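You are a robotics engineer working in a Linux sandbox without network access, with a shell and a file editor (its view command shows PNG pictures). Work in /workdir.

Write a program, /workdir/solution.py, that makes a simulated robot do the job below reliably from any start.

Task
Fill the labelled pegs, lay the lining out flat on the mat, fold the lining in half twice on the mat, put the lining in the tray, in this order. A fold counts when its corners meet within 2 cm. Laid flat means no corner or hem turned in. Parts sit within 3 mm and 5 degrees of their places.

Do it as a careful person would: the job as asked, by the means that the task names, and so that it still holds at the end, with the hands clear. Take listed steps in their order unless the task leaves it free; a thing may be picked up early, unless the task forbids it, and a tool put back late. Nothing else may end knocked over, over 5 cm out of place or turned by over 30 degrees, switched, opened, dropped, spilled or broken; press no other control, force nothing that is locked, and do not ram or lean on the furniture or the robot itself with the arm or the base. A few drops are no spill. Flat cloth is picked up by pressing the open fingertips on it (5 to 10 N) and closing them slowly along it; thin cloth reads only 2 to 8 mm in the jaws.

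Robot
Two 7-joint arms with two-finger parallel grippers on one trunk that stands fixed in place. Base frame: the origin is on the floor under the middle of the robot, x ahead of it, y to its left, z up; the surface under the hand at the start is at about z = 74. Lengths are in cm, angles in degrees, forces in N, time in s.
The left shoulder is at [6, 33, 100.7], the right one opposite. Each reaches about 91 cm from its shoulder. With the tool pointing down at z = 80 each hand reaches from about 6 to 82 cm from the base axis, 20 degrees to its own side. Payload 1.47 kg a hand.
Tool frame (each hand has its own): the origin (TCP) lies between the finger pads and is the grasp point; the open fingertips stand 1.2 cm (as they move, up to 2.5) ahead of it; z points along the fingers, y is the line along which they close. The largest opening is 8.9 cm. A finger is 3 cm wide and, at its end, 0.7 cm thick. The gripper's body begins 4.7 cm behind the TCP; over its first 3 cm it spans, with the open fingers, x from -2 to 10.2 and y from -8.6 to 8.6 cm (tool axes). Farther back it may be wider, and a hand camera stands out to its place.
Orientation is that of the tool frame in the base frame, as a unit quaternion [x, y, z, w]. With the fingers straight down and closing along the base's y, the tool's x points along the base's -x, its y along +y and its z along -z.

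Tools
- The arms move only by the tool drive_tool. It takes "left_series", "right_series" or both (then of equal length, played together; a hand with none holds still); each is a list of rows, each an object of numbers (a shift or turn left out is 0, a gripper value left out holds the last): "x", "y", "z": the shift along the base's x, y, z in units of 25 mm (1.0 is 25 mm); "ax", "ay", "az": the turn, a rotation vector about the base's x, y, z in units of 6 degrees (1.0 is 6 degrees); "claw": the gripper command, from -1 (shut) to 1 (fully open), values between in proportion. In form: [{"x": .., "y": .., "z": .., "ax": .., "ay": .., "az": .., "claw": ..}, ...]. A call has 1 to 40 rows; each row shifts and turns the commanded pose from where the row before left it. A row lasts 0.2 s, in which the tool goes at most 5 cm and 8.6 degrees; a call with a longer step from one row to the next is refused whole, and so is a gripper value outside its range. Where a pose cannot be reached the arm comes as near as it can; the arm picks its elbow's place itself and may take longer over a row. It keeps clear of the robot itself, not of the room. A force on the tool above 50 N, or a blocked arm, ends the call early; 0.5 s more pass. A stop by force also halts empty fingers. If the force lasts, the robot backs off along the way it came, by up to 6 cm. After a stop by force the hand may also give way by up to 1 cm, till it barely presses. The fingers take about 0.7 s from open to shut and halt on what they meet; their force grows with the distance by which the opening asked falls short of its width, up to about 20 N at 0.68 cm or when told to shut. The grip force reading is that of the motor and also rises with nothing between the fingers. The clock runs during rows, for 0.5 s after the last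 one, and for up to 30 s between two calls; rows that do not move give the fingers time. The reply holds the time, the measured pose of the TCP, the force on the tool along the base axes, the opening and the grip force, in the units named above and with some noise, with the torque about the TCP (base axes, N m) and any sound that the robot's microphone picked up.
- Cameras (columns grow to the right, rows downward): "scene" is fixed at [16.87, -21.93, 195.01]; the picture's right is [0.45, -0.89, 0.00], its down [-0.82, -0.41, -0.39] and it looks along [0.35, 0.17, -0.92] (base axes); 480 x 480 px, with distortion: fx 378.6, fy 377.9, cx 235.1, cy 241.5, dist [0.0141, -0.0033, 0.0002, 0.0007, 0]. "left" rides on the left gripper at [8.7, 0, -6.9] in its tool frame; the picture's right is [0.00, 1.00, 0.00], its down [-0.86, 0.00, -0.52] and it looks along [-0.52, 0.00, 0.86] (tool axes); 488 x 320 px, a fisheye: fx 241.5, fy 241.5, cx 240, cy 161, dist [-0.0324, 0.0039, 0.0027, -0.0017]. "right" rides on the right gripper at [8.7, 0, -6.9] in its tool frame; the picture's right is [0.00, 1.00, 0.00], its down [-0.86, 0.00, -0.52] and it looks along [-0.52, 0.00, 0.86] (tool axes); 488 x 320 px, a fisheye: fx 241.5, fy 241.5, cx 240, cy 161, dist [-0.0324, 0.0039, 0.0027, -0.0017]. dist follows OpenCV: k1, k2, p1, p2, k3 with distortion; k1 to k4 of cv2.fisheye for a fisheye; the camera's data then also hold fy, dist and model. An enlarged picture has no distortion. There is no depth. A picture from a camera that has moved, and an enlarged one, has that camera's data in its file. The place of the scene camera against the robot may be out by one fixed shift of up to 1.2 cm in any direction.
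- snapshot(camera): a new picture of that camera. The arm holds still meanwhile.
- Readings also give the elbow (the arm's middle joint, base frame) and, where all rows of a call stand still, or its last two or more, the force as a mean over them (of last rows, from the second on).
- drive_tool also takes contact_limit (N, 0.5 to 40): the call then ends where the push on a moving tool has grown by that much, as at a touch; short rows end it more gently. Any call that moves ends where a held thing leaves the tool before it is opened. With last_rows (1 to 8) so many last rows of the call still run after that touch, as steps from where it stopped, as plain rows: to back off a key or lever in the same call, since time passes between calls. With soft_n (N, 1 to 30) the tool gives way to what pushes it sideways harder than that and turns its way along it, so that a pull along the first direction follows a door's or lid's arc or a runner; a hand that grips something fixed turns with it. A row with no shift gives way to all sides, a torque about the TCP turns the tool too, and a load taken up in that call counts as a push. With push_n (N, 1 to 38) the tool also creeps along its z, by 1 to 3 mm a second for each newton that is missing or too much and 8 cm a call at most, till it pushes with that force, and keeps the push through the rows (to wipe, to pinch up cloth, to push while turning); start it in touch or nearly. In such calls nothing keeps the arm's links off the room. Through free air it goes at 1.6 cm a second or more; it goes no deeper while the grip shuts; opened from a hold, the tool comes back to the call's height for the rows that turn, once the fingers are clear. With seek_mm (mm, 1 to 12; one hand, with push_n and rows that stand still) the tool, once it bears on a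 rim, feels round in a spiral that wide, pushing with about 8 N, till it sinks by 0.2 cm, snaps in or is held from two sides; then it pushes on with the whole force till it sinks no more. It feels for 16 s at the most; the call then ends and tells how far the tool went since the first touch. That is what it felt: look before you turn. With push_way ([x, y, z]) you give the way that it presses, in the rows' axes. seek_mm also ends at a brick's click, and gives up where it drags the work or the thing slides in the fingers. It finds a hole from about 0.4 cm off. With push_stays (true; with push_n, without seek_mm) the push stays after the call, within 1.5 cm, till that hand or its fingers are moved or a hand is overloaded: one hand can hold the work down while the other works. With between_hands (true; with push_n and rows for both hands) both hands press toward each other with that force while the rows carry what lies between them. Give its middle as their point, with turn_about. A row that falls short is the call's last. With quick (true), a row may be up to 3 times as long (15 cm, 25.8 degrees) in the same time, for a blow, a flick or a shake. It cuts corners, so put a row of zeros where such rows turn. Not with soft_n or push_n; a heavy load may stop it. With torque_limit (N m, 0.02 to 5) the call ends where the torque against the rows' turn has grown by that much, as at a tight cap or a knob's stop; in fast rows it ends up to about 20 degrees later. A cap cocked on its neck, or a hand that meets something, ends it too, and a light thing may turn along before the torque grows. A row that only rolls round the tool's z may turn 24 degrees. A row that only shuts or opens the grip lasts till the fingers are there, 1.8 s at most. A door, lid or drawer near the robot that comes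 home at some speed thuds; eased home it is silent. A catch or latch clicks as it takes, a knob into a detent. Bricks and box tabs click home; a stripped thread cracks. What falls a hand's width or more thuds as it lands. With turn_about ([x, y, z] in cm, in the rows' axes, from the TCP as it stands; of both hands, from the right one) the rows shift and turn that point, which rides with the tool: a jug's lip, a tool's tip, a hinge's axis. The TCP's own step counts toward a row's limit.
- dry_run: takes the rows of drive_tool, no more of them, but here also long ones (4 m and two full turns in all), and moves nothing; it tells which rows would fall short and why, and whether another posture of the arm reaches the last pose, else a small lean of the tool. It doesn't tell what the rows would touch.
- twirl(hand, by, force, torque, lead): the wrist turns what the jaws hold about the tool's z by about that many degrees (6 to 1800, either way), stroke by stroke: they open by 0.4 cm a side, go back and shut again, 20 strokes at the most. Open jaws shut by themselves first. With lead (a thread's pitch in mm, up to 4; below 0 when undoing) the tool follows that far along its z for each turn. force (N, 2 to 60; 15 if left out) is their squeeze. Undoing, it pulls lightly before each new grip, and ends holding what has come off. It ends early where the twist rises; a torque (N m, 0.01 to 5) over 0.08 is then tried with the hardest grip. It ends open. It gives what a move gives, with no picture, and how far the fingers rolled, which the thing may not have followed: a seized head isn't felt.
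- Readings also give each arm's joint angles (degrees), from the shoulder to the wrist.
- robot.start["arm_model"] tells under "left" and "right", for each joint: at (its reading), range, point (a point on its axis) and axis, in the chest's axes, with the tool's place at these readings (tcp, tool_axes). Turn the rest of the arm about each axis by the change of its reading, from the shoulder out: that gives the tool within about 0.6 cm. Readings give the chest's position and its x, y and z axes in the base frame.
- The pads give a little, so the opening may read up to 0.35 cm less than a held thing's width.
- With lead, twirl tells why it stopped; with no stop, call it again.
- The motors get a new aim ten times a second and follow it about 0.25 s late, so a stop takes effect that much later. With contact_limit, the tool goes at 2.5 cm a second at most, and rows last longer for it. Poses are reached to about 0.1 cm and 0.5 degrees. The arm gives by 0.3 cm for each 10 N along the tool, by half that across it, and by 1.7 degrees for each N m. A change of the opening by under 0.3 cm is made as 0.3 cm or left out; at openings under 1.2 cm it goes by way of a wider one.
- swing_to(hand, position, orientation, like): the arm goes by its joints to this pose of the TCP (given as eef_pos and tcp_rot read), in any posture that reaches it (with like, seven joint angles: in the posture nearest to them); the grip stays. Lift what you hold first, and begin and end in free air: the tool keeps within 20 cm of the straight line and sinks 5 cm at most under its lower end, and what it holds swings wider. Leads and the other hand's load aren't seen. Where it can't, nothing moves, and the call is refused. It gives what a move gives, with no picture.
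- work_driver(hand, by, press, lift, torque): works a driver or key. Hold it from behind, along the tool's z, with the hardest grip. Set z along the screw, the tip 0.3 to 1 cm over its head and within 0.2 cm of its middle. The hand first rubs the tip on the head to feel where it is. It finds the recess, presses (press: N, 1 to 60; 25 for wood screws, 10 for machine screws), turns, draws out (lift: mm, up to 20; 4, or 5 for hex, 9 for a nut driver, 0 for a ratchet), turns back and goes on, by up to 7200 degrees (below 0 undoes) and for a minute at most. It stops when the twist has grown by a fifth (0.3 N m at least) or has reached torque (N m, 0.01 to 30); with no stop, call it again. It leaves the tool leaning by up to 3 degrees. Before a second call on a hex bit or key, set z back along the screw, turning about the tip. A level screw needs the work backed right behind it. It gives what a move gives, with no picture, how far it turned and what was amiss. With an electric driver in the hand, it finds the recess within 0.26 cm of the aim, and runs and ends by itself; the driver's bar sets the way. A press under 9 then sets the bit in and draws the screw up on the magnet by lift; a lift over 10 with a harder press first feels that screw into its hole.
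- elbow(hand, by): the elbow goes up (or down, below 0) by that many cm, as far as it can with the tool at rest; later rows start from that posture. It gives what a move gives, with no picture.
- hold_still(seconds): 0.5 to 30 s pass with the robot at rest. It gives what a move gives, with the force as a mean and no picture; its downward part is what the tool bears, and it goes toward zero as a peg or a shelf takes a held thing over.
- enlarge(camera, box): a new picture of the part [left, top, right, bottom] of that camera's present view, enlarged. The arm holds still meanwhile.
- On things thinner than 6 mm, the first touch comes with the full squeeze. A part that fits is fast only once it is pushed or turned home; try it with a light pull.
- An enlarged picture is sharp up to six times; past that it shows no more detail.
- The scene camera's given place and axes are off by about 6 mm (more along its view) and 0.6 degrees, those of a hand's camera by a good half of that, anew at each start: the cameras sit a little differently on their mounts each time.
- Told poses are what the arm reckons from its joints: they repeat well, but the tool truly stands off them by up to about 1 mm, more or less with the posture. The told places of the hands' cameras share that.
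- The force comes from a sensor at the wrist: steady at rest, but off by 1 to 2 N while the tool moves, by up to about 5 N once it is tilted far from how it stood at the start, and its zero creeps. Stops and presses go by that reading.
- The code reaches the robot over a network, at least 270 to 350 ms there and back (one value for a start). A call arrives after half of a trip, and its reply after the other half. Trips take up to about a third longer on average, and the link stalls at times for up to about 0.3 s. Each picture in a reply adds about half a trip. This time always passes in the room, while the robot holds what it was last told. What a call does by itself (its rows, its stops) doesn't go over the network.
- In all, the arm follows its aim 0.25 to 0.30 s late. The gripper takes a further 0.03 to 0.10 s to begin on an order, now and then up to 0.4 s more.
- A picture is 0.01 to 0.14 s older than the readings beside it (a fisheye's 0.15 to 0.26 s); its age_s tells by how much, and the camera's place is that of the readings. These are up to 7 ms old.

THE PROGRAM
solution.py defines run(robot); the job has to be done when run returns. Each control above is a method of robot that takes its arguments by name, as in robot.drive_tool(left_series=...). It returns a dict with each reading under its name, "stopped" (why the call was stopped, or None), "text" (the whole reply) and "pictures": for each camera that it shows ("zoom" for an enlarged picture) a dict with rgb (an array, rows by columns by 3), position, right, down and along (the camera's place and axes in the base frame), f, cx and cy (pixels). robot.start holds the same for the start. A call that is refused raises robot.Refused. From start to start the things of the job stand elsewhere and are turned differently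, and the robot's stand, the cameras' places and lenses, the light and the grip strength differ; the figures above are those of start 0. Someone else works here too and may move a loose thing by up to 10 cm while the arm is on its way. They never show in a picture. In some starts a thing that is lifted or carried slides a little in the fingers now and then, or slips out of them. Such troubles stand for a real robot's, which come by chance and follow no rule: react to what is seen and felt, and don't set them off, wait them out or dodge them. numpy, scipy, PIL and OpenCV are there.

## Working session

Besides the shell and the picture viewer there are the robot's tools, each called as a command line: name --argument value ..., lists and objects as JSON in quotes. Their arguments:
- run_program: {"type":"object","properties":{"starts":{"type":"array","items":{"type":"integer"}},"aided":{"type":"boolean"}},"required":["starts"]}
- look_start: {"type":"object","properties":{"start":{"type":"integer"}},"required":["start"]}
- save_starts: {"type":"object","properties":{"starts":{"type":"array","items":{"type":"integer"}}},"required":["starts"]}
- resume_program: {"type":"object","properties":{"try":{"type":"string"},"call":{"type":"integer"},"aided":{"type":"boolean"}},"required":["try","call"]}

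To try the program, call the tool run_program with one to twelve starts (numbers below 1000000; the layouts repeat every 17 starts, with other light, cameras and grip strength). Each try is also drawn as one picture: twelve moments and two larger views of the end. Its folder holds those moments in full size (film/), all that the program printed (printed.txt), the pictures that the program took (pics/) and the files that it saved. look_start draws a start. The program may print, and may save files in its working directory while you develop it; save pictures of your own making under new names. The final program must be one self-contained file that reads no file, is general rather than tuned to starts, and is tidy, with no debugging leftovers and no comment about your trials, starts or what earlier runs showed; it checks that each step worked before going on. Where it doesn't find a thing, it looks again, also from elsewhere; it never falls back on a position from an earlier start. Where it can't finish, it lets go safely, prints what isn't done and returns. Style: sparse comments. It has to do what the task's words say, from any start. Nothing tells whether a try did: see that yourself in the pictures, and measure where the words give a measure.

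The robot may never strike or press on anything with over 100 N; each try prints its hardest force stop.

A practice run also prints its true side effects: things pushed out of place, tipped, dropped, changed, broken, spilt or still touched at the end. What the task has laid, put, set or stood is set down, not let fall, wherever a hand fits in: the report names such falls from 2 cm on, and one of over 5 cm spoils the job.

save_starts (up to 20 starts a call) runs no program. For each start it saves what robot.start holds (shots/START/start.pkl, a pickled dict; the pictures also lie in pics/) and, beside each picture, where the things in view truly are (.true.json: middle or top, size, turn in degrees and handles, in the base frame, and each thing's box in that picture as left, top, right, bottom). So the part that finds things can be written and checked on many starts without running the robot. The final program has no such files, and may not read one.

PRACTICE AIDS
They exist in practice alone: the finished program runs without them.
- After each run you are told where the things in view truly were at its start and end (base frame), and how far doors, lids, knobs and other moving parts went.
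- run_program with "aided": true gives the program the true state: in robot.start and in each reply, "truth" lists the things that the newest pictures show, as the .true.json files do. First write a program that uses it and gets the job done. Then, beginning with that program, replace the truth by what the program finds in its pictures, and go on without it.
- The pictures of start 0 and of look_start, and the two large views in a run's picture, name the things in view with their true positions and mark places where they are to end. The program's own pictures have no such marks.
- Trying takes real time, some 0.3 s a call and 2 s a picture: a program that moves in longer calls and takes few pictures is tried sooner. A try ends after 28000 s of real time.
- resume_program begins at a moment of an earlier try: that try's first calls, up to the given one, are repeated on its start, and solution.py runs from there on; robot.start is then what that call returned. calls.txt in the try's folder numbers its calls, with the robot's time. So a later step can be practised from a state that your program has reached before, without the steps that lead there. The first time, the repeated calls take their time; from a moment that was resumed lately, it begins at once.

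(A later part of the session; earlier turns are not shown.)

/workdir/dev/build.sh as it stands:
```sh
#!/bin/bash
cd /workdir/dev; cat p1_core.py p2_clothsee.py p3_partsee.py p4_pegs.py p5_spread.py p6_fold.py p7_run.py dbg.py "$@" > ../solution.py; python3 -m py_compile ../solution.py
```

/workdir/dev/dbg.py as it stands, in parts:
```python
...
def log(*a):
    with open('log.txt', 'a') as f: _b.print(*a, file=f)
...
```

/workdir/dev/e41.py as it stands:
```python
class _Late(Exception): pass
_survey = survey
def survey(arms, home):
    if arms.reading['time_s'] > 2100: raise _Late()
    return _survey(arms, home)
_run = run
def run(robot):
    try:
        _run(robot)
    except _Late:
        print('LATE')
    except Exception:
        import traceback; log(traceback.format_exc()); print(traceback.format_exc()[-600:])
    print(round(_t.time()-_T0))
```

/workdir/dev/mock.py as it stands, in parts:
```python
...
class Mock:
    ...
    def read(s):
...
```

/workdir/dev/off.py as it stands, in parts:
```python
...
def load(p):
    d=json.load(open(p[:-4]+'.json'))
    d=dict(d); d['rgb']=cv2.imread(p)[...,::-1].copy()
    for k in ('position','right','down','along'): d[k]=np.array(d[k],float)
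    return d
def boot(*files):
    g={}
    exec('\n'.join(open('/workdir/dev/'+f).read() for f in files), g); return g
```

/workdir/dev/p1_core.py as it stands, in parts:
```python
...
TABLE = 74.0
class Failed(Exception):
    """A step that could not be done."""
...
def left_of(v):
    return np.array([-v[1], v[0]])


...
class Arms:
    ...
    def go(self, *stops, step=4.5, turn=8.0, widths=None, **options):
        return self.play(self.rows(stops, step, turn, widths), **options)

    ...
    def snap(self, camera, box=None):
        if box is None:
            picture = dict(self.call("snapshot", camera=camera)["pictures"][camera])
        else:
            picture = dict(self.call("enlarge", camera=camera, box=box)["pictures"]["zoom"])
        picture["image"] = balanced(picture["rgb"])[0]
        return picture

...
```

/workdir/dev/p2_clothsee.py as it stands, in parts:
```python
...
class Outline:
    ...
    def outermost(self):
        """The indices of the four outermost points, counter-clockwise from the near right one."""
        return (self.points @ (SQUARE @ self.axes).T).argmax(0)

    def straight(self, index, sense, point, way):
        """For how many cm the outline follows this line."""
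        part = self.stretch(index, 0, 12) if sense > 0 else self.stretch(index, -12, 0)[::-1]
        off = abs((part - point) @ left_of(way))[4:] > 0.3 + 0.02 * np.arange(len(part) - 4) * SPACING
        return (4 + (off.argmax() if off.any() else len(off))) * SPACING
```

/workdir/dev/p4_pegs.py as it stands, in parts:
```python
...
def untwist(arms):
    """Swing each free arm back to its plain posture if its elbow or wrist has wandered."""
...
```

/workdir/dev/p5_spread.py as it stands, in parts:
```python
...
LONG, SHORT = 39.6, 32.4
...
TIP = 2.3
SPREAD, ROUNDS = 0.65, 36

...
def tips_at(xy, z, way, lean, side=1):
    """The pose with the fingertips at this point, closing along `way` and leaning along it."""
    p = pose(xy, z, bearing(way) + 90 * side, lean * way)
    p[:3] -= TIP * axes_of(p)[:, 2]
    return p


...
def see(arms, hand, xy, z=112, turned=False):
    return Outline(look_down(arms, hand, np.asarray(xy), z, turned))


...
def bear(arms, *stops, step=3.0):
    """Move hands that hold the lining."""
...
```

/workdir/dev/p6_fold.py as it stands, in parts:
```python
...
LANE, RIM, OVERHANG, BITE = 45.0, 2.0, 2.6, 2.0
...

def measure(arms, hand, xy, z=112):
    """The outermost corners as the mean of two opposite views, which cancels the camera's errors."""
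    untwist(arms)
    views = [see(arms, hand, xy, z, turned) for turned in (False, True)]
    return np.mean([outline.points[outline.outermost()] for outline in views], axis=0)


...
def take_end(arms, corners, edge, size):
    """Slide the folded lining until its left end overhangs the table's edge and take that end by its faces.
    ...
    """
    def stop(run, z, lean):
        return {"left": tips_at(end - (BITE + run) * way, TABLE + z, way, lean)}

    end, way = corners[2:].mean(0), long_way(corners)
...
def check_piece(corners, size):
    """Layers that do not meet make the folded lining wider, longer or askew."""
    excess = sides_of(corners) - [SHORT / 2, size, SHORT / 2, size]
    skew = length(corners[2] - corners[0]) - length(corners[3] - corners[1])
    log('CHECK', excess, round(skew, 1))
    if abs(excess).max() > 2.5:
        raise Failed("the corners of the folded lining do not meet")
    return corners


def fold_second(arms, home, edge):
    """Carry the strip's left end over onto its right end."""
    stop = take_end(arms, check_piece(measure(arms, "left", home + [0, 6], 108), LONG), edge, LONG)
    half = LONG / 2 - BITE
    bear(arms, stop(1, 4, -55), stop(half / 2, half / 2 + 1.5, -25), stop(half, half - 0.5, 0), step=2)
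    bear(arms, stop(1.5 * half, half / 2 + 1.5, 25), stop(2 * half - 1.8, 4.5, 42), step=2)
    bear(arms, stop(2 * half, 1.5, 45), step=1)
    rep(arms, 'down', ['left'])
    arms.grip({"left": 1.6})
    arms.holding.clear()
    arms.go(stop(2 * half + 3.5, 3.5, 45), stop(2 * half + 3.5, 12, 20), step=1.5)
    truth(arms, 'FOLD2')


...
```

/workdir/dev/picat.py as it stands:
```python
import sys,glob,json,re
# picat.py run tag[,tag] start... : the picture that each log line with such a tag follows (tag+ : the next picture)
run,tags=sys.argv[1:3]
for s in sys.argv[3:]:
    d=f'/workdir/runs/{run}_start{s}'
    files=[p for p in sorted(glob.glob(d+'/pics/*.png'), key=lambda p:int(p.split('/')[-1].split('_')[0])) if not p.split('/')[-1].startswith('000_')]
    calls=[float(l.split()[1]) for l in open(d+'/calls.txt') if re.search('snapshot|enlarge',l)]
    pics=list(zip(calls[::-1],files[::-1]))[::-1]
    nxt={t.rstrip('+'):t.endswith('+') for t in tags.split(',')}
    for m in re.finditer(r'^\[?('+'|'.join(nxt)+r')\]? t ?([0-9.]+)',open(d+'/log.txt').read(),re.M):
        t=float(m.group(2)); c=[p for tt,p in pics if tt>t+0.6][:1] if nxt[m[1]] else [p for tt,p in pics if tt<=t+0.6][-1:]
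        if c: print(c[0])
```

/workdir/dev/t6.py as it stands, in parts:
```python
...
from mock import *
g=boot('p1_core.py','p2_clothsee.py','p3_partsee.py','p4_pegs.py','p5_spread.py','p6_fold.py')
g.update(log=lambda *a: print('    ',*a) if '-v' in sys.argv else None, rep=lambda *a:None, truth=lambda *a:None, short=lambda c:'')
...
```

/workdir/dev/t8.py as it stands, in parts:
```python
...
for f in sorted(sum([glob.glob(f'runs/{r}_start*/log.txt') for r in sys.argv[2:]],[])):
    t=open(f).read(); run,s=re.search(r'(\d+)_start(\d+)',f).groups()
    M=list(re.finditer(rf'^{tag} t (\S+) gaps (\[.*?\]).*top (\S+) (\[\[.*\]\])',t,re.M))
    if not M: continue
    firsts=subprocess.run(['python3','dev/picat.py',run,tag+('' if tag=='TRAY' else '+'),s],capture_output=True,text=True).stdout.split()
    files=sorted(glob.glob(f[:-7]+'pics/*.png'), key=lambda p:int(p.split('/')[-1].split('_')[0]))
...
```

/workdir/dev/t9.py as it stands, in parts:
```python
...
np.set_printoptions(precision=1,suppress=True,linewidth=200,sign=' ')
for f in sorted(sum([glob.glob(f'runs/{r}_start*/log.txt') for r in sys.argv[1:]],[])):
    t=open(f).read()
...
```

```bash
cd /workdir; for s in 55 57 60 62 65 66; do echo == $s; sed -n '/^TRAY/,$p' runs/070_start$s/log.txt | grep -v "ELBOW\|refused elbow" | cut -c1-260 | head -14; done
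```

```text
== 55
TRAY t 762.3 gaps [0.8, 2.6, 3.5, 1.0, 1.4, 3.5] open 0.26 top 77.5 [[45.4,-22.4,75.6],[45.4,-22.4,74.8],[44.5,-22.8,74.6],[42.3,-24.0,75.2]]
ANEW the tray is not in view
[LOOK] t792.0 r1424  [[45.4,-22.4,75.6],[45.4,-22.4,74.8],[44.5,-22.8,74.6],[42.3,-24.0,75.2]] 0.26
  share 0.268 lack [15.7 19.5 15.9 19.2] skew -0.2 hem 0.1 spread ['+0.2/91/0.02', '+0.6/90/0.02', '+0.0/93/0.02', '+0.3/89/0.02'] 1
STEP open [[147.6, 17.5, -144.8, 124.1, 10.0, 86.7, -171.7], [21.1, -3.5, -16.9, 93.6, -3.1, 105.8, 172.7]]
TROUBLE the tray is not in view
[LOOK] t825.6 r1454  [[45.4,-22.4,75.6],[45.4,-22.4,74.8],[44.5,-22.8,74.6],[42.3,-24.0,75.2]] 0.26
  share 0.269 lack [15.6 19.6 15.9 19.2] skew -0.1 hem 0.1 spread ['+0.2/91/0.03', '+0.6/90/0.04', '+0.0/93/0.01', '+0.3/89/0.01'] 1
STEP open [[147.2, 17.3, -144.5, 123.8, 10.0, 87.0, -172.0], [12.6, -3.6, -8.7, 93.9, -2.6, 105.4, 172.2]]
TROUBLE the tray is not in view
[LOOK] t857.5 r1482  [[45.4,-22.4,75.6],[45.4,-22.4,74.8],[44.5,-22.8,74.6],[42.3,-24.0,75.2]] 0.26
  share 0.268 lack [15.6 19.6 15.9 19.2] skew -0.1 hem 0.1 spread ['+0.2/91/0.02', '+0.6/90/0.04', '+0.0/93/0.02', '+0.3/89/0.01'] 1
STEP open [[146.8, 17.5, -144.0, 123.8, 9.9, 87.0, -171.8], [14.0, -3.4, -10.3, 93.8, -3.1, 105.5, 171.7]]
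TROUBLE the tray is not in view
== 57
TRAY t 979.9 gaps [0.5, 0.5, 0.2, 0.6, 0.4, 0.5] open 0.26 top 76.2 [[44.8,-21.9,74.8],[44.3,-21.7,74.9],[44.6,-22.2,75.0],[44.7,-21.9,74.6]]
ANEW the tray is not in view
[LOOK] t1000.5 r1657  [[44.8,-21.9,74.8],[44.3,-21.7,74.9],[44.6,-22.2,75.0],[44.7,-21.9,74.6]] 0.26
  share 0.274 lack [15.5 19.1 15.6 19.2] skew -0.3 hem 0.0 spread ['+0.1/94/0.03', '+0.2/92/0.02', '+0.2/94/0.05', '+0.1/91/0.01'] 2
STEP open [[149.3, 17.2, -146.3, 124.1, 9.5, 86.5, -171.5], [-7.3, -6.0, 3.6, 96.6, 2.8, 105.0, -171.6]]
TROUBLE the tray is not in view
[LOOK] t1017.9 r1673  [[44.8,-21.9,74.8],[44.3,-21.7,74.9],[44.6,-22.2,75.0],[44.7,-21.9,74.6]] 0.26
  share 0.274 lack [15.6 19.2 15.6 19.2] skew -0.3 hem 0.0 spread ['+0.0/94/0.03', '+0.1/92/0.02', '+0.1/94/0.06', '+0.1/91/0.01'] 3
STEP open [[148.9, 16.9, -146.0, 123.8, 9.7, 86.9, -171.5], [-8.6, -5.9, 4.7, 96.4, 2.9, 105.2, -172.1]]
TROUBLE the tray is not in view
[LOOK] t1037.0 r1691  [[44.8,-21.9,74.8],[44.3,-21.7,74.9],[44.6,-22.2,75.0],[44.7,-21.9,74.6]] 0.26
  share 0.274 lack [15.5 19.2 15.6 19.2] skew -0.3 hem 0.0 spread ['+0.0/94/0.03', '+0.2/92/0.02', '+0.1/94/0.06', '+0.1/91/0.01'] 2
STEP open [[148.6, 17.3, -145.7, 124.0, 9.8, 86.7, -171.5], [-9.5, -5.7, 5.4, 96.1, 3.1, 105.5, -172.1]]
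TROUBLE the tray is not in view
== 60
TRAY t 869.0 gaps [1.3, 0.4, 0.2, 1.2, 0.4, 1.0] open 0.25 top 76.4 [[44.7,-22.6,74.6],[44.5,-22.9,75.8],[44.5,-22.3,74.8],[44.7,-22.7,74.8]]
ANEW the tray is not in view
[LOOK] t896.5 r1470  [[44.7,-22.6,74.6],[44.5,-22.9,75.8],[44.5,-22.3,74.8],[44.7,-22.7,74.8]] 0.25
  share 0.278 lack [15.5 18.8 15.3 19. ] skew 0.7 hem 0.1 spread ['+0.1/91/0.02', '+0.1/94/0.06', '+0.6/88/0.03', '+0.1/93/0.02'] 1
STEP open [[148.3, 17.2, -145.4, 124.0, 9.7, 86.8, -171.6], [8.1, -6.7, -6.1, 97.2, -3.1, 105.0, 172.1]]
TROUBLE the tray is not in view
[LOOK] t930.0 r1497  [[44.7,-22.6,74.6],[44.5,-22.9,75.8],[44.5,-22.3,74.8],[44.7,-22.7,74.8]] 0.25
  share 0.278 lack [15.4 19.2 15.8 19. ] skew 0.1 hem -0.0 spread ['+0.1/91/0.02', '+0.1/94/0.06', '+0.6/88/0.02', '+0.0/93/0.02'] 1
STEP open [[147.8, 17.2, -144.9, 123.8, 9.8, 86.9, -171.6], [8.9, -7.2, -6.9, 97.9, -2.8, 105.1, 172.5]]
TROUBLE the tray is not in view
[LOOK] t963.2 r1528  [[44.7,-22.6,74.6],[44.5,-22.9,75.8],[44.5,-22.3,74.8],[44.7,-22.7,74.8]] 0.25
  share 0.278 lack [15.5 19.2 15.8 19. ] skew 0.1 hem -0.0 spread ['+0.1/92/0.02', '+0.1/94/0.05', '+0.6/88/0.02', '+0.0/93/0.02'] 2
STEP open [[147.3, 17.5, -144.9, 124.0, 10.3, 86.9, -172.4], [9.2, -7.1, -7.5, 97.8, -2.7, 105.2, 172.4]]
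TROUBLE the tray is not in view
== 62
TRAY t 662.6 gaps [1.1, 0.9, 0.6, 0.5, 0.7, 1.1] open 0.26 top 76.8 [[44.5,-32.2,75.0],[45.4,-32.7,74.7],[44.9,-32.6,74.6],[44.6,-32.7,75.4]]
ANEW the tray is not in view
[LOOK] t691.9 r1224  [[44.5,-32.2,75.0],[45.4,-32.7,74.7],[44.9,-32.6,74.6],[44.6,-32.7,75.4]] 0.26
  share 0.274 lack [15.7 20.  15.2 19.3] skew 0.1 hem -0.0 spread ['+0.1/94/0.02', '+0.1/96/0.03', '+0.7/88/0.03', '+0.1/92/0.02'] 2
STEP open [[20.8, -14.2, -12.2, 124.1, -0.5, 85.7, -160.5], [119.9, 3.9, -133.5, 93.0, -1.1, 105.3, 166.0]]
TROUBLE the tray is not in view
[LOOK] t726.4 r1254  [[44.5,-32.2,75.0],[45.4,-32.7,74.7],[44.9,-32.6,74.6],[44.6,-32.7,75.4]] 0.26
  share 0.273 lack [15.7 20.  15.3 19.3] skew 0.2 hem 0.0 spread ['+0.2/93/0.03', '+0.1/97/0.03', '+0.7/88/0.03', '+0.0/92/0.02'] 1
STEP open [[20.8, -14.5, -12.2, 124.4, -0.5, 85.5, -160.4], [115.7, 4.2, -129.6, 93.1, -0.6, 105.4, 165.5]]
TROUBLE the tray is not in view
[LOOK] t759.4 r1283  [[44.5,-32.2,75.0],[45.4,-32.7,74.7],[44.9,-32.6,74.6],[44.6,-32.7,75.4]] 0.26
  share 0.274 lack [15.7 19.9 15.3 19.4] skew 0.2 hem -0.0 spread ['+0.2/94/0.02', '+0.2/96/0.03', '+0.7/88/0.01', '+0.1/93/0.02'] 1
STEP open [[20.7, -14.5, -12.2, 124.4, -0.5, 85.5, -160.4], [119.3, 4.0, -132.8, 92.9, -0.6, 105.4, 165.9]]
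TROUBLE the tray is not in view
== 65
TRAY t 1030.9 gaps [0.4, 0.6, 0.4, 0.2, 0.4, 0.5] open 0.26 top 76.6 [[45.3,-22.0,75.0],[45.5,-22.2,74.7],[45.4,-22.1,74.6],[45.3,-22.3,75.2]]
ANEW the tray is not in view
[LOOK] t1051.5 r1962  [[45.3,-22.0,75.0],[45.5,-22.2,74.7],[45.4,-22.1,74.6],[45.3,-22.3,75.2]] 0.26
  share 0.268 lack [15.8 19.5 15.5 19.4] skew 0.2 hem 0.1 spread ['+0.1/93/0.02', '+0.2/95/0.05', '+0.3/90/0.02', '+0.1/91/0.01'] 2
STEP open [[148.0, 17.6, -145.3, 124.2, 10.0, 86.6, -171.9], [-6.6, -4.2, 4.2, 94.7, 2.8, 105.1, -171.4]]
TROUBLE the tray is not in view
[LOOK] t1068.8 r1978  [[45.3,-22.0,75.0],[45.5,-22.2,74.7],[45.4,-22.1,74.6],[45.3,-22.3,75.2]] 0.26
  share 0.268 lack [15.8 19.5 15.5 19.4] skew 0.1 hem 0.1 spread ['+0.1/94/0.02', '+0.2/95/0.05', '+0.3/90/0.03', '+0.1/91/0.01'] 2
STEP open [[147.6, 17.7, -144.9, 124.2, 10.1, 86.6, -172.0], [-8.5, -4.2, 5.6, 94.6, 2.8, 105.4, -172.0]]
TROUBLE the tray is not in view
[LOOK] t1087.5 r1996  [[45.3,-22.0,75.0],[45.5,-22.2,74.7],[45.4,-22.1,74.6],[45.3,-22.3,75.2]] 0.26
  share 0.268 lack [15.8 19.6 15.5 19.4] skew 0.2 hem 0.0 spread ['+0.1/94/0.02', '+0.1/95/0.05', '+0.3/90/0.03', '+0.1/91/0.01'] 1
STEP open [[147.2, 17.5, -144.6, 124.0, 10.2, 86.7, -172.0], [-9.6, -4.6, 7.1, 95.1, 2.9, 105.1, -172.0]]
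TROUBLE the tray is not in view
== 66
TRAY t 1003.8 gaps [0.4, 0.4, 0.4, 0.2, 0.2, 0.5] open 0.26 top 76.2 [[45.3,-33.1,75.0],[45.2,-33.1,74.6],[45.2,-33.1,74.8],[45.2,-32.7,74.9]]
ANEW the tray is not in view
[LOOK] t1032.6 r1739  [[45.3,-33.1,75.0],[45.2,-33.1,74.6],[45.2,-33.1,74.8],[45.2,-32.7,74.9]] 0.26
  share 0.28 lack [15.  18.5 15.4 19.1] skew -0.5 hem 0.1 spread ['+0.1/95/0.03', '+0.5/87/0.02', '+0.2/90/0.03', '+0.1/91/0.02'] 0
STEP open [[23.8, -14.5, -15.0, 124.3, -1.1, 85.5, -160.0], [120.1, 6.8, -135.2, 95.3, 0.8, 104.6, 164.2]]
TROUBLE the tray is not in view
[LOOK] t1066.1 r1760  [[45.3,-33.1,75.0],[45.2,-33.1,74.6],[45.2,-33.1,74.8],[45.2,-32.7,74.9]] 0.26
  share 0.28 lack [15.2 18.6 15.4 19.1] skew -0.4 hem 0.0 spread ['+0.0/94/0.02', '+0.4/89/0.02', '+0.2/91/0.03', '+0.1/91/0.02'] 0
STEP open [[23.8, -14.6, -14.9, 124.3, -1.1, 85.6, -160.0], [128.5, 4.6, -142.3, 93.9, -0.9, 105.3, 165.6]]
TROUBLE the tray is not in view
[LOOK] t1099.3 r1788  [[45.3,-33.1,75.0],[45.2,-33.1,74.6],[45.2,-33.1,74.8],[45.2,-32.7,74.9]] 0.26
  share 0.28 lack [15.1 18.6 15.4 19. ] skew -0.4 hem 0.1 spread ['+0.1/94/0.00', '+0.5/87/0.02', '+0.3/90/0.03', '+0.1/92/0.02'] 0
STEP open [[23.7, -15.0, -15.1, 124.7, -0.9, 85.2, -160.1], [118.1, 5.0, -132.6, 93.6, -0.6, 105.3, 164.8]]
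TROUBLE the tray is not in view
```

```bash
cd /workdir; cp dev/p6_fold.py dev/old5_p6.py; cp dev/p5_spread.py dev/old5_p5.py
python3 - <<'E'
import re
p='dev/p6_fold.py'; t=open(p).read()
t=t.replace('''def measure(arms, hand, xy, z=112):
    """The outermost corners as the mean of two opposite views, which cancels the camera's errors."""
    untwist(arms)
    views = [see(arms, hand, xy, z, turned) for turned in (False, True)]
    return np.mean([outline.points[outline.outermost()] for outline in views], axis=0)
''','''def both_views(arms, hand, xy, z):
    """The outline in two opposite views, whose mean cancels the camera's errors."""
    untwist(arms)
    return [see(arms, hand, xy, z, turned) for turned in (False, True)]


def corners_in(views):
    return np.mean([outline.points[outline.outermost()] for outline in views], axis=0)


def measure(arms, hand, xy, z=112):
    return corners_in(both_views(arms, hand, xy, z))
''')
t=t.replace('''def fold_second(arms, home, edge):
    """Carry the strip's left end over onto its right end."""
    stop = take_end(arms, check_piece(measure(arms, "left", home + [0, 6], 108), LONG), edge, LONG)
    half = LONG / 2 - BITE
    bear(arms, stop(1, 4, -55), stop(half / 2, half / 2 + 1.5, -25), stop(half, half - 0.5, 0), step=2)
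    bear(arms, stop(1.5 * half, half / 2 + 1.5, 25), stop(2 * half - 1.8, 4.5, 42), step=2)
    bear(arms, stop(2 * half, 1.5, 45), step=1)
''','''def check_strip(views):
    """Where the two halves do not lie on each other, the strip's width is not half the lining's."""
    widths = np.mean([outline.spans(0) * LONG / outline.spans(1).mean() for outline in views], axis=0)
    log('WIDTHS', np.round(widths, 2).tolist())
    if abs(widths - SHORT / 2 - 0.15).max() > 0.65:
        raise Failed("the first fold is not in the middle")
    return check_piece(corners_in(views), LONG)


def fold_second(arms, home, edge):
    """Carry the strip's left end over onto its right end."""
    stop = take_end(arms, check_strip(both_views(arms, "left", home + [0, 6], 108)), edge, LONG)
    half = LONG / 2 - BITE - 0.15
    bear(arms, stop(1, 4, -55), stop(half / 2, half / 2 + 1.5, -25), stop(half, half - 0.5, 0), step=2)
    bear(arms, stop(1.5 * half, half / 2 + 1.5, 25), stop(2 * half - 1.8, 4.5, 42, 0.3), step=2)
    bear(arms, stop(2 * half, 1.5, 45, 0.3), step=1)
''')
t=t.replace('''    def stop(run, z, lean):
        return {"left": tips_at(end - (BITE + run) * way, TABLE + z, way, lean)}
''','''    def stop(run, z, lean, aside=0.0):
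        return {"left": tips_at(end - (BITE + run) * way + aside * left_of(way), TABLE + z, way, lean)}
''')
t=t.replace("arms.go(stop(2 * half + 3.5, 3.5, 45), stop(2 * half + 3.5, 12, 20), step=1.5)","arms.go(stop(2 * half + 3.5, 3.5, 45, 0.3), stop(2 * half + 3.5, 12, 20), step=1.5)")
t=t.replace("if abs(excess).max() > 2.5:","if abs(excess).max() > 2.2:")
open(p,'w').write(t)
p='dev/p2_clothsee.py'; t=open(p).read()
t=t.replace('''    def straight(self,''','''    def spans(self, axis):
        """The size along this axis of the outline's box, near both ends of the other axis and in its middle."""
        along, across = ((self.points - self.middle) @ self.axes[[axis, 1 - axis]].T).T
        bands = [along[abs(across - mark) < 1.5] for mark in (across.min() + 3, 0, across.max() - 3)]
        return np.array([np.median(band[band > band.mean()]) - np.median(band[band <= band.mean()]) for band in bands])

    def straight(self,''')
open(p,'w').write(t)
p='dev/p5_spread.py'; t=open(p).read()
t=t.replace("SPREAD, ROUNDS = 0.65, 36","SPREAD, ROUNDS = 0.65, 60")
open(p,'w').write(t)
E
cat > dev/t10.py <<'E'
import sys; sys.path.insert(0,'dev')
from off import *
import subprocess,re
g=boot('p1_core.py','p2_clothsee.py','p3_partsee.py','p4_pegs.py','p5_spread.py','p6_fold.py')
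np.set_printoptions(precision=2)
for f in sorted(sum([glob.glob(f'runs/{r}_start*/log.txt') for r in sys.argv[1:]],[])):
    t=open(f).read(); run,s=re.search(r'(\d+)_start(\d+)',f).groups()
    M=list(re.finditer(rf'^FOLD1 t (\S+) gaps (\[.*?\]).*top (\S+) (\[\[.*\]\])',t,re.M))
    if not M: continue
    firsts=subprocess.run(['python3','dev/picat.py',run,'FOLD1+',s],capture_output=True,text=True).stdout.split()
    files=sorted(glob.glob(f[:-7]+'pics/*.png'), key=lambda p:int(p.split('/')[-1].split('_')[0]))
    for m,first in zip(M,firsts):
        i=[os.path.abspath(x) for x in files].index(first); W=[]
        for x in files[i:i+2]:
            p=load(x); p['image']=g['balanced'](p['rgb'])[0]
            o=g['Outline'](p); W.append(o.spans(0)*39.6/o.spans(1).mean())
        print(run,s,m[2],np.mean(W,0))
E
python3 dev/t10.py 062 070; python3 dev/t6.py 2>&1 | tail -20
```

```text
062 36 [39.4, 39.5, 0.6, 0.7, 39.4, 39.5] [16.58 16.37 16.38]
062 37 [39.6, 39.6, 0.8, 0.4, 39.4, 39.8] [16.29 16.27 16.32]
062 38 [39.6, 39.4, 0.7, 1.8, 39.0, 40.0] [ 8.97 16.35 16.32]
062 39 [39.5, 39.5, 0.6, 0.9, 40.0, 39.0] [16.41 16.35 16.5 ]
062 42 [39.2, 39.7, 0.4, 0.8, 39.8, 39.1] [16.53 16.27 16.43]
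062 46 [39.8, 39.4, 0.6, 1.1, 39.7, 39.5] [16.51 16.4  16.52]
062 50 [39.1, 39.8, 0.4, 0.6, 39.7, 39.2] [16.15 16.36 16.45]
070 55 [39.4, 39.4, 2.8, 1.0, 39.0, 39.9] [16.39 16.83 17.25]
070 57 [39.7, 39.5, 0.4, 0.5, 39.7, 39.5] [16.63 16.53 16.53]
070 60 [39.5, 39.4, 0.4, 0.2, 39.7, 39.2] [16.26 16.38 16.66]
070 61 [39.6, 39.4, 0.2, 0.4, 39.4, 39.6] [16.48 16.53 16.48]
070 62 [39.4, 39.4, 0.3, 0.5, 39.4, 39.4] [16.48 16.5  16.7 ]
070 65 [39.4, 39.5, 0.4, 0.2, 39.2, 39.7] [16.52 16.54 16.57]
070 66 [39.4, 39.3, 0.7, 0.2, 39.5, 39.2] [16.38 16.62 16.6 ]
flat ok 21
comb ok 34
stretch ok 12
wipe ok 23
brush0 ok 18
brush1 ok 21
brush2 ok 21
brush3 ok 17
turn ok 22
turn2 ok 23
comb2 ok 36
align-40 ok 18
align30 ok 17
fetch ok 24
open ok 21
fold1 ok 31
45.89999999999989
edge ok 16
fold2 ok 49
tray Failed: the corners of the folded lining do not meet 91
```

```bash
cd /workdir; python3 - <<'E'
p='dev/p2_clothsee.py'; t=open(p).read()
t=t.replace('''        bands = [along[abs(across - mark) < 1.5] for mark in (across.min() + 3, 0, across.max() - 3)]
        return np.array([np.median(band[band > band.mean()]) - np.median(band[band <= band.mean()]) for band in bands])
''','''        return np.array([np.ptp(along[abs(across - mark) < 0.6]) for mark in (across.min() + 3, 0, across.max() - 3)])
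''')
open(p,'w').write(t)
E
python3 dev/t10.py 062 070; python3 dev/picat.py 062 FOLD1+ 38
```

```text
062 36 [39.4, 39.5, 0.6, 0.7, 39.4, 39.5] [16.63 16.39 16.34]
062 37 [39.6, 39.6, 0.8, 0.4, 39.4, 39.8] [16.36 16.27 16.28]
062 38 [39.6, 39.4, 0.7, 1.8, 39.0, 40.0] [16.12 16.36 16.29]
062 39 [39.5, 39.5, 0.6, 0.9, 40.0, 39.0] [16.51 16.43 16.49]
062 42 [39.2, 39.7, 0.4, 0.8, 39.8, 39.1] [16.58 16.31 16.47]
062 46 [39.8, 39.4, 0.6, 1.1, 39.7, 39.5] [16.54 16.43 16.61]
062 50 [39.1, 39.8, 0.4, 0.6, 39.7, 39.2] [16.17 16.33 16.39]
070 55 [39.4, 39.4, 2.8, 1.0, 39.0, 39.9] [16.38 16.84 17.33]
070 57 [39.7, 39.5, 0.4, 0.5, 39.7, 39.5] [16.67 16.55 16.58]
070 60 [39.5, 39.4, 0.4, 0.2, 39.7, 39.2] [16.3  16.39 16.71]
070 61 [39.6, 39.4, 0.2, 0.4, 39.4, 39.6] [16.53 16.5  16.62]
070 62 [39.4, 39.4, 0.3, 0.5, 39.4, 39.4] [16.51 16.49 16.75]
070 65 [39.4, 39.5, 0.4, 0.2, 39.2, 39.7] [16.54 16.53 16.57]
070 66 [39.4, 39.3, 0.7, 0.2, 39.5, 39.2] [16.47 16.66 16.66]
/workdir/runs/062_start38/pics/379_left.png
```

```bash
cd /workdir; sed -i 's/> 2100/> 2500/' dev/e41.py; dev/build.sh e41.py
```

```text
(no output)
```

run_program --starts '[67,68,69,70,71,72,73,74,75,76,77,78]' --aided true

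```text
start 67: the program ran to its end; ended at 2267 s after 839 calls; force stops 0; side effects: none; picture: runs/072_start67/film.png
truly, at the start (base frame, cm): spool of red thread middle [30.9, 14.9, 75.6], turned -179.0 degrees; roll of teal binding middle [31.2, 43.5, 75.8], turned 135.0 degrees; roll of black webbing middle [29.5, 31.3, 76.0], turned -88.0 degrees; lining middle [49.6, 28.8, 76.0], its own corners [[47.3, 34.5, 74.1], [41.3, 23.5, 76.3], [60.6, 25.6, 74.1], [57.5, 40.7, 74.1]], 24% lying open; mat top [54.5, -3.0, 74.0], turned -90.0 degrees; tray top [37.7, -37.0, 74.5], turned -90.0 degrees; trimmings board middle [29.5, 31.7, 74.4], turned -88.0 degrees; leaflet middle [75.5, -12.9, 87.3], turned -86.0 degrees; tray middle [41.5, -37.0, 76.5], turned -90.0 degrees
truly, at the end (base frame, cm): spool of red thread middle [52.8, -28.8, 79.3], turned -116.0 degrees; roll of teal binding middle [52.9, -37.0, 77.8], turned 130.0 degrees; roll of black webbing middle [52.7, -45.2, 78.0], turned -85.0 degrees; lining middle [37.4, -36.3, 74.9], its own corners [[44.9, -26.6, 74.6], [44.2, -27.4, 75.5], [44.7, -26.9, 75.6], [45.0, -26.5, 74.7]], 26% lying open; mat top [54.5, -3.0, 74.0], turned -90.0 degrees; tray top [37.7, -37.0, 74.5], turned -90.0 degrees; tray middle [41.5, -37.0, 76.5], turned -90.0 degrees; trimmings board middle [29.8, 31.9, 74.4], turned -87.0 degrees; teal cord lock barrel middle [56.0, -69.5, 76.4], turned -90.0 degrees; leaflet middle [75.5, -12.9, 87.3], turned -86.0 degrees; red cord lock barrel middle [62.0, -69.5, 76.4], turned -90.0 degrees; barrel block middle [62.0, -69.5, 74.6], turned -90.0 degrees
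4829

start 68: the program ran to its end; ended at 2524 s after 934 calls; force stops 1, the hardest at 50 N; side effects: none; picture: runs/072_start68/film.png
truly, at the start (base frame, cm): spool of red thread middle [36.8, 11.4, 75.6], turned 52.0 degrees; roll of teal binding middle [26.4, 38.6, 75.5], turned -125.0 degrees; roll of black webbing middle [32.6, 28.5, 76.0], turned 158.0 degrees; lining middle [57.3, 28.3, 76.0], its own corners [[54.2, 32.3, 74.1], [47.8, 23.9, 75.5], [66.3, 27.6, 74.1], [61.6, 40.4, 74.1]], 24% lying open; mat top [54.5, -8.0, 74.0], turned -90.0 degrees; tray top [37.7, -42.0, 74.5], turned -90.0 degrees; trimmings board middle [30.0, 25.5, 74.4], turned -90.0 degrees; leaflet middle [74.5, -19.9, 87.3], turned -85.0 degrees; tray middle [41.5, -42.0, 76.5], turned -90.0 degrees
truly, at the end (base frame, cm): spool of red thread middle [52.7, -34.1, 79.3], turned 179.0 degrees; roll of teal binding middle [52.8, -42.3, 77.8], turned -126.0 degrees; roll of black webbing middle [52.8, -50.4, 78.0], turned 157.0 degrees; lining middle [41.6, -5.7, 74.2], its own corners [[26.4, -26.6, 74.1], [25.4, 12.3, 75.9], [57.0, 14.9, 74.5], [59.0, -23.9, 74.1]], 100% lying open; mat top [54.5, -8.0, 74.0], turned -90.0 degrees; tray top [37.6, -42.4, 74.5], turned -89.0 degrees; trimmings board middle [30.2, 25.7, 74.4], turned -90.0 degrees; tray middle [41.5, -42.3, 76.5], turned -89.0 degrees; leaflet middle [74.5, -19.9, 87.3], turned -85.0 degrees
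LATE
5769

start 69: the program ran to its end; ended at 2538 s after 912 calls; force stops 0; side effects: none; picture: runs/072_start69/film.png
truly, at the start (base frame, cm): spool of red thread middle [27.6, 8.7, 75.6], turned -1.0 degrees; roll of teal binding middle [34.1, 38.4, 75.5], turned -111.0 degrees; roll of black webbing middle [33.4, 24.6, 76.0], turned -105.0 degrees; lining middle [55.8, 19.5, 75.9], its own corners [[51.1, 24.7, 74.1], [47.3, 11.3, 76.0], [65.6, 21.2, 74.1], [57.8, 33.3, 74.1]], 25% lying open; mat top [54.5, -8.0, 74.0], turned -90.0 degrees; tray top [37.7, -42.0, 74.5], turned -90.0 degrees; trimmings board middle [30.0, 25.5, 74.4], turned -90.0 degrees; leaflet middle [73.4, -6.8, 87.3], turned -97.0 degrees
truly, at the end (base frame, cm): spool of red thread middle [52.8, -33.8, 79.3], turned 119.0 degrees; roll of teal binding middle [52.8, -42.0, 77.8], turned -115.0 degrees; roll of black webbing middle [52.8, -50.3, 78.0], turned -108.0 degrees; lining middle [45.1, -8.9, 74.7], its own corners [[27.4, 6.0, 74.1], [35.7, -28.7, 74.1], [48.1, -20.9, 74.2], [56.1, 8.8, 74.1]], 67% lying open; mat top [54.5, -8.0, 74.0], turned -90.0 degrees; tray top [37.7, -42.0, 74.5], turned -90.0 degrees; trimmings board middle [30.1, 25.5, 74.4], turned -89.0 degrees; tray middle [41.5, -42.0, 76.5], turned -90.0 degrees
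LATE
7452

start 70: the program ran to its end; ended at 1253 s after 477 calls; force stops 0; side effects: none; picture: runs/072_start70/film.png
truly, at the start (base frame, cm): spool of red thread middle [24.6, 10.0, 75.6], turned 156.0 degrees; roll of teal binding middle [26.1, 38.2, 75.6], turned -152.0 degrees; roll of black webbing middle [26.6, 25.4, 76.0], turned -176.0 degrees; lining middle [59.5, 25.7, 76.0], its own corners [[56.2, 33.2, 74.1], [50.1, 19.8, 75.5], [70.0, 24.1, 74.1], [59.2, 37.8, 74.1]], 28% lying open; mat top [54.5, -8.0, 74.0], turned -90.0 degrees; tray top [37.7, -42.0, 74.5], turned -90.0 degrees; leaflet middle [71.2, -19.8, 87.3], turned -86.0 degrees; trimmings board middle [30.1, 26.4, 74.4], turned -91.0 degrees; tray middle [41.5, -42.0, 76.5], turned -90.0 degrees
truly, at the end (base frame, cm): spool of red thread middle [52.7, -33.8, 79.3], turned -2.0 degrees; roll of teal binding middle [52.9, -42.0, 77.8], turned -152.0 degrees; roll of black webbing middle [52.8, -50.2, 78.0], turned -176.0 degrees; lining middle [37.6, -41.8, 74.9], its own corners [[45.4, -34.2, 75.4], [45.6, -31.4, 74.6], [45.4, -31.1, 74.6], [44.9, -34.8, 76.4]], 28% lying open; mat top [54.5, -8.0, 74.0], turned -90.0 degrees; tray top [37.7, -42.0, 74.5], turned -90.0 degrees; trimmings board middle [30.2, 26.7, 74.4], turned -91.0 degrees; tray middle [41.5, -42.0, 76.5], turned -90.0 degrees; leaflet middle [71.3, -19.8, 87.3], turned -86.0 degrees
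2667

start 71: the program ran to its end; ended at 2761 s after 1007 calls; force stops 0; side effects: none; picture: runs/072_start71/film.png
truly, at the start (base frame, cm): spool of red thread middle [31.9, 15.8, 77.3], turned -26.0 degrees; roll of teal binding middle [30.8, 33.3, 75.8], turned 163.0 degrees; roll of black webbing middle [32.5, 22.4, 76.0], turned -97.0 degrees; lining middle [49.7, 19.2, 76.0], its own corners [[46.0, 21.7, 74.1], [41.8, 11.9, 75.5], [58.5, 20.5, 74.1], [52.6, 33.4, 74.1]], 28% lying open; mat top [54.5, -8.0, 74.0], turned -90.0 degrees; tray top [37.7, -42.0, 74.5], turned -90.0 degrees; trimmings board middle [30.6, 25.5, 74.4], turned -102.0 degrees; leaflet middle [77.5, -13.3, 87.3], turned -72.0 degrees; tray middle [41.5, -42.0, 76.5], turned -90.0 degrees
truly, at the end (base frame, cm): spool of red thread middle [52.6, -34.1, 79.3], turned -24.0 degrees; roll of teal binding middle [52.6, -42.4, 77.8], turned 162.0 degrees; roll of black webbing middle [52.9, -50.6, 78.0], turned -96.0 degrees; lining middle [36.6, -42.1, 74.9], its own corners [[43.4, -31.7, 75.0], [43.6, -31.4, 74.8], [43.6, -31.3, 74.6], [42.0, -37.0, 75.1]], 27% lying open; mat top [54.5, -8.0, 74.0], turned -90.0 degrees; tray top [37.6, -42.6, 74.5], turned -89.0 degrees; trimmings board middle [30.8, 25.6, 74.4], turned -101.0 degrees; tray middle [41.4, -42.6, 76.5], turned -89.0 degrees; leaflet middle [77.5, -13.3, 87.3], turned -72.0 degrees
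6407

start 72: the program ran to its end; ended at 2820 s after 1002 calls; force stops 0; side effects: none; picture: runs/072_start72/film.png
truly, at the start (base frame, cm): spool of red thread middle [26.7, 31.0, 77.3], turned 154.0 degrees; roll of teal binding middle [32.2, 24.8, 75.8], turned 177.0 degrees; roll of black webbing middle [35.0, 35.3, 75.8], turned -101.0 degrees; lining middle [48.8, 28.2, 76.0], its own corners [[46.3, 34.2, 74.1], [39.2, 22.3, 75.5], [59.5, 27.4, 74.1], [50.2, 40.6, 74.1]], 27% lying open; mat top [54.5, 2.0, 74.0], turned -90.0 degrees; tray top [37.7, -32.0, 74.5], turned -90.0 degrees; trimmings board middle [30.0, 35.5, 74.4], turned -90.0 degrees; leaflet middle [75.9, -5.5, 87.3], turned -78.0 degrees; tray middle [41.5, -32.0, 76.5], turned -90.0 degrees
truly, at the end (base frame, cm): spool of red thread middle [52.9, -23.8, 79.3], turned 155.0 degrees; roll of teal binding middle [52.8, -32.0, 77.8], turned 179.0 degrees; roll of black webbing middle [52.7, -40.2, 78.0], turned -100.0 degrees; lining middle [38.1, -31.1, 75.0], its own corners [[47.0, -23.5, 75.5], [45.9, -21.1, 75.6], [42.9, -20.1, 74.6], [40.4, -29.7, 77.2]], 27% lying open; mat top [54.5, 2.0, 74.0], turned -90.0 degrees; tray top [37.7, -32.0, 74.5], turned -90.0 degrees; tray middle [41.5, -32.0, 76.5], turned -90.0 degrees; trimmings board middle [29.5, 35.3, 74.4], turned -90.0 degrees; teal cord lock barrel middle [56.0, -64.5, 76.4], turned -90.0 degrees; red cord lock barrel middle [62.0, -64.5, 76.4], turned -90.0 degrees; barrel block middle [62.0, -64.5, 74.6], turned -90.0 degrees
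6823

start 73: the program ran to its end; ended at 732 s after 305 calls; force stops 0; side effects: none; picture: runs/072_start73/film.png
truly, at the start (base frame, cm): spool of red thread middle [33.0, 14.8, 77.3], turned -70.0 degrees; roll of teal binding middle [26.0, 13.3, 75.6], turned -110.0 degrees; roll of black webbing middle [27.3, 29.9, 76.0], turned -117.0 degrees; lining middle [52.3, 17.8, 76.0], its own corners [[47.2, 23.8, 74.1], [44.7, 9.4, 75.7], [61.7, 19.9, 74.1], [51.1, 29.6, 74.1]], 26% lying open; mat top [54.5, -8.0, 74.0], turned -90.0 degrees; tray top [37.7, -42.0, 74.5], turned -90.0 degrees; trimmings board middle [30.0, 25.5, 74.4], turned -90.0 degrees; leaflet middle [73.4, -17.4, 87.3], turned -74.0 degrees
truly, at the end (base frame, cm): spool of red thread middle [52.8, -33.9, 79.3], turned -68.0 degrees; roll of teal binding middle [52.8, -42.1, 77.8], turned -109.0 degrees; roll of black webbing middle [52.8, -50.2, 78.0], turned -115.0 degrees; lining middle [37.7, -41.5, 74.8], its own corners [[45.5, -31.9, 74.9], [45.3, -31.9, 74.8], [45.3, -31.9, 74.6], [45.3, -32.1, 75.1]], 26% lying open; mat top [54.5, -8.0, 74.0], turned -90.0 degrees; tray top [37.7, -42.0, 74.5], turned -90.0 degrees; trimmings board middle [30.2, 25.7, 74.4], turned -90.0 degrees; tray middle [41.5, -42.0, 76.5], turned -90.0 degrees; leaflet middle [73.4, -17.4, 87.3], turned -74.0 degrees
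1608

start 74: the program ran to its end; ended at 1038 s after 426 calls; force stops 0; side effects: none; picture: runs/072_start74/film.png
truly, at the start (base frame, cm): spool of red thread middle [37.8, 26.0, 75.7], turned -92.0 degrees; roll of teal binding middle [25.8, 43.0, 75.7], turned 131.0 degrees; roll of black webbing middle [30.0, 35.1, 76.0], turned -90.0 degrees; lining middle [58.8, 32.3, 75.9], its own corners [[55.2, 38.2, 74.1], [50.4, 25.2, 75.8], [68.1, 31.6, 74.1], [62.1, 45.9, 74.1]], 25% lying open; mat top [54.5, 2.0, 74.0], turned -90.0 degrees; tray top [37.7, -32.0, 74.5], turned -90.0 degrees; trimmings board middle [30.0, 35.5, 74.4], turned -90.0 degrees; leaflet middle [75.5, -4.3, 87.3], turned -99.0 degrees; tray middle [41.5, -32.0, 76.5], turned -90.0 degrees
truly, at the end (base frame, cm): spool of red thread middle [52.8, -23.8, 79.3], turned 88.0 degrees; roll of teal binding middle [52.8, -32.0, 77.8], turned 142.0 degrees; roll of black webbing middle [52.8, -40.2, 78.0], turned -85.0 degrees; lining middle [37.3, -31.9, 74.9], its own corners [[44.2, -22.3, 74.6], [45.1, -22.6, 75.1], [45.1, -22.1, 74.8], [45.0, -22.2, 74.7]], 27% lying open; mat top [54.5, 2.0, 74.0], turned -90.0 degrees; tray top [37.7, -32.1, 74.5], turned -90.0 degrees; tray middle [41.5, -32.1, 76.5], turned -90.0 degrees; trimmings board middle [30.0, 35.7, 74.4], turned -90.0 degrees; teal cord lock barrel middle [56.0, -64.5, 76.4], turned -90.0 degrees; barrel block middle [62.0, -64.5, 74.6], turned -90.0 degrees; black cord lock barrel middle [68.0, -64.5, 76.4], turned -90.0 degrees
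2248

start 75: the program ran to its end; ended at 755 s after 309 calls; force stops 0; side effects: none; picture: runs/072_start75/film.png
truly, at the start (base frame, cm): spool of red thread middle [30.4, 17.8, 77.3], turned -140.0 degrees; roll of teal binding middle [32.0, 33.5, 75.8], turned 10.0 degrees; roll of black webbing middle [29.0, 25.2, 76.0], turned -87.0 degrees; lining middle [58.3, 17.6, 76.2], its own corners [[54.8, 20.4, 74.1], [49.1, 11.4, 75.3], [68.8, 13.7, 74.1], [61.6, 31.1, 74.1]], 26% lying open; mat top [54.5, -8.0, 74.0], turned -90.0 degrees; tray top [37.7, -42.0, 74.5], turned -90.0 degrees; leaflet middle [69.2, -9.2, 87.3], turned -90.0 degrees; trimmings board middle [29.0, 25.6, 74.4], turned -87.0 degrees; tray middle [41.5, -42.0, 76.5], turned -90.0 degrees
truly, at the end (base frame, cm): spool of red thread middle [52.9, -33.8, 79.3], turned -141.0 degrees; roll of teal binding middle [52.8, -42.0, 77.8], turned 10.0 degrees; roll of black webbing middle [52.8, -50.2, 78.0], turned -86.0 degrees; lining middle [37.0, -41.7, 74.8], its own corners [[44.4, -31.9, 74.7], [44.6, -32.0, 74.9], [44.5, -32.1, 75.1], [44.3, -31.9, 74.6]], 26% lying open; mat top [54.5, -8.0, 74.0], turned -90.0 degrees; tray top [37.7, -42.0, 74.5], turned -90.0 degrees; tray middle [41.5, -42.0, 76.5], turned -90.0 degrees; trimmings board middle [28.6, 25.7, 74.4], turned -87.0 degrees; leaflet middle [69.2, -9.2, 87.3], turned -90.0 degrees
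1807

start 76: the program ran to its end; ended at 742 s after 298 calls; force stops 0; side effects: none; picture: runs/072_start76/film.png
truly, at the start (base frame, cm): spool of red thread middle [29.0, 15.7, 77.3], turned -22.0 degrees; roll of teal binding middle [33.2, 33.9, 75.8], turned -132.0 degrees; roll of black webbing middle [28.1, 24.0, 76.0], turned -95.0 degrees; lining middle [53.4, 20.9, 75.9], its own corners [[50.8, 27.0, 74.1], [45.5, 14.3, 75.6], [64.7, 20.8, 74.1], [58.5, 33.0, 74.1]], 26% lying open; mat top [54.5, -8.0, 74.0], turned -90.0 degrees; tray top [37.7, -42.0, 74.5], turned -90.0 degrees; leaflet middle [70.5, -6.9, 87.3], turned -89.0 degrees; trimmings board middle [30.0, 25.5, 74.4], turned -90.0 degrees; tray middle [41.5, -42.0, 76.5], turned -90.0 degrees
truly, at the end (base frame, cm): spool of red thread middle [52.6, -34.2, 79.3], turned -22.0 degrees; roll of teal binding middle [52.6, -42.4, 77.8], turned -129.0 degrees; roll of black webbing middle [52.8, -50.6, 78.0], turned -94.0 degrees; lining middle [37.5, -42.5, 75.0], its own corners [[44.8, -32.4, 74.7], [43.6, -34.4, 75.1], [44.6, -32.1, 75.0], [45.1, -32.3, 74.9]], 27% lying open; mat top [54.5, -8.0, 74.0], turned -90.0 degrees; tray top [37.5, -42.6, 74.5], turned -89.0 degrees; trimmings board middle [30.1, 25.8, 74.4], turned -90.0 degrees; tray middle [41.4, -42.5, 76.5], turned -89.0 degrees; leaflet middle [70.5, -6.9, 87.3], turned -89.0 degrees
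1857

start 77: the program ran to its end; ended at 830 s after 335 calls; force stops 0; side effects: none; picture: runs/072_start77/film.png
truly, at the start (base frame, cm): spool of red thread middle [34.4, 19.8, 75.6], turned 18.0 degrees; roll of teal binding middle [34.5, 43.0, 75.6], turned -114.0 degrees; roll of black webbing middle [29.5, 33.0, 76.0], turned 20.0 degrees; lining middle [58.5, 28.3, 75.7], its own corners [[55.3, 31.5, 74.1], [49.2, 21.6, 75.4], [68.2, 28.7, 74.1], [64.6, 42.1, 74.1]], 30% lying open; mat top [54.5, 2.0, 74.0], turned -90.0 degrees; tray top [37.7, -32.0, 74.5], turned -90.0 degrees; trimmings board middle [30.0, 35.5, 74.4], turned -90.0 degrees; leaflet middle [74.2, -9.4, 87.3], turned -108.0 degrees; tray middle [41.5, -32.0, 76.5], turned -90.0 degrees
truly, at the end (base frame, cm): spool of red thread middle [52.7, -24.1, 79.3], turned 120.0 degrees; roll of teal binding middle [52.7, -32.2, 77.8], turned -106.0 degrees; roll of black webbing middle [52.9, -40.5, 78.0], turned 18.0 degrees; lining middle [37.4, -32.6, 74.9], its own corners [[44.9, -23.3, 74.9], [44.9, -22.9, 74.8], [44.8, -23.0, 74.6], [44.8, -23.2, 75.5]], 26% lying open; mat top [54.5, 2.0, 74.0], turned -90.0 degrees; tray top [37.6, -32.4, 74.5], turned -89.0 degrees; tray middle [41.5, -32.3, 76.5], turned -89.0 degrees; trimmings board middle [30.1, 35.7, 74.4], turned -90.0 degrees; barrel block middle [62.0, -64.5, 74.6], turned -90.0 degrees; black cord lock barrel middle [68.0, -64.5, 76.4], turned -90.0 degrees; leaflet middle [74.2, -9.4, 87.3], turned -108.0 degrees
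1827

start 78: the program ran to its end; ended at 2370 s after 867 calls; force stops 0; side effects: none; picture: runs/072_start78/film.png
truly, at the start (base frame, cm): spool of red thread middle [37.6, 13.3, 75.6], turned -107.0 degrees; roll of teal binding middle [34.0, 36.0, 75.8], turned 70.0 degrees; roll of black webbing middle [32.4, 23.5, 76.0], turned 143.0 degrees; lining middle [48.5, 19.6, 76.2], its own corners [[46.4, 22.2, 74.1], [40.5, 13.5, 75.6], [59.1, 18.1, 74.1], [52.4, 32.1, 74.1]], 24% lying open; mat top [54.5, -8.0, 74.0], turned -90.0 degrees; tray top [37.7, -42.0, 74.5], turned -90.0 degrees; trimmings board middle [30.7, 26.1, 74.4], turned -95.0 degrees; leaflet middle [71.0, -21.0, 87.3], turned -86.0 degrees
truly, at the end (base frame, cm): spool of red thread middle [52.8, -33.9, 79.3], turned 178.0 degrees; roll of teal binding middle [52.8, -41.9, 77.8], turned 68.0 degrees; roll of black webbing middle [52.8, -50.3, 78.0], turned 142.0 degrees; lining middle [38.2, -8.6, 74.5], its own corners [[46.1, 1.1, 74.4], [44.9, -1.4, 74.5], [46.0, -0.8, 74.9], [46.0, 1.0, 74.2]], 26% lying open; mat top [54.5, -8.0, 74.0], turned -90.0 degrees; tray top [37.7, -42.0, 74.5], turned -90.0 degrees; trimmings board middle [30.6, 26.3, 74.4], turned -94.0 degrees; tray middle [41.5, -42.0, 76.5], turned -90.0 degrees; leaflet middle [71.0, -21.0, 87.3], turned -86.0 degrees
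Stopped: the folded lining cannot be picked up
Not done: put it in the tray
5585
```

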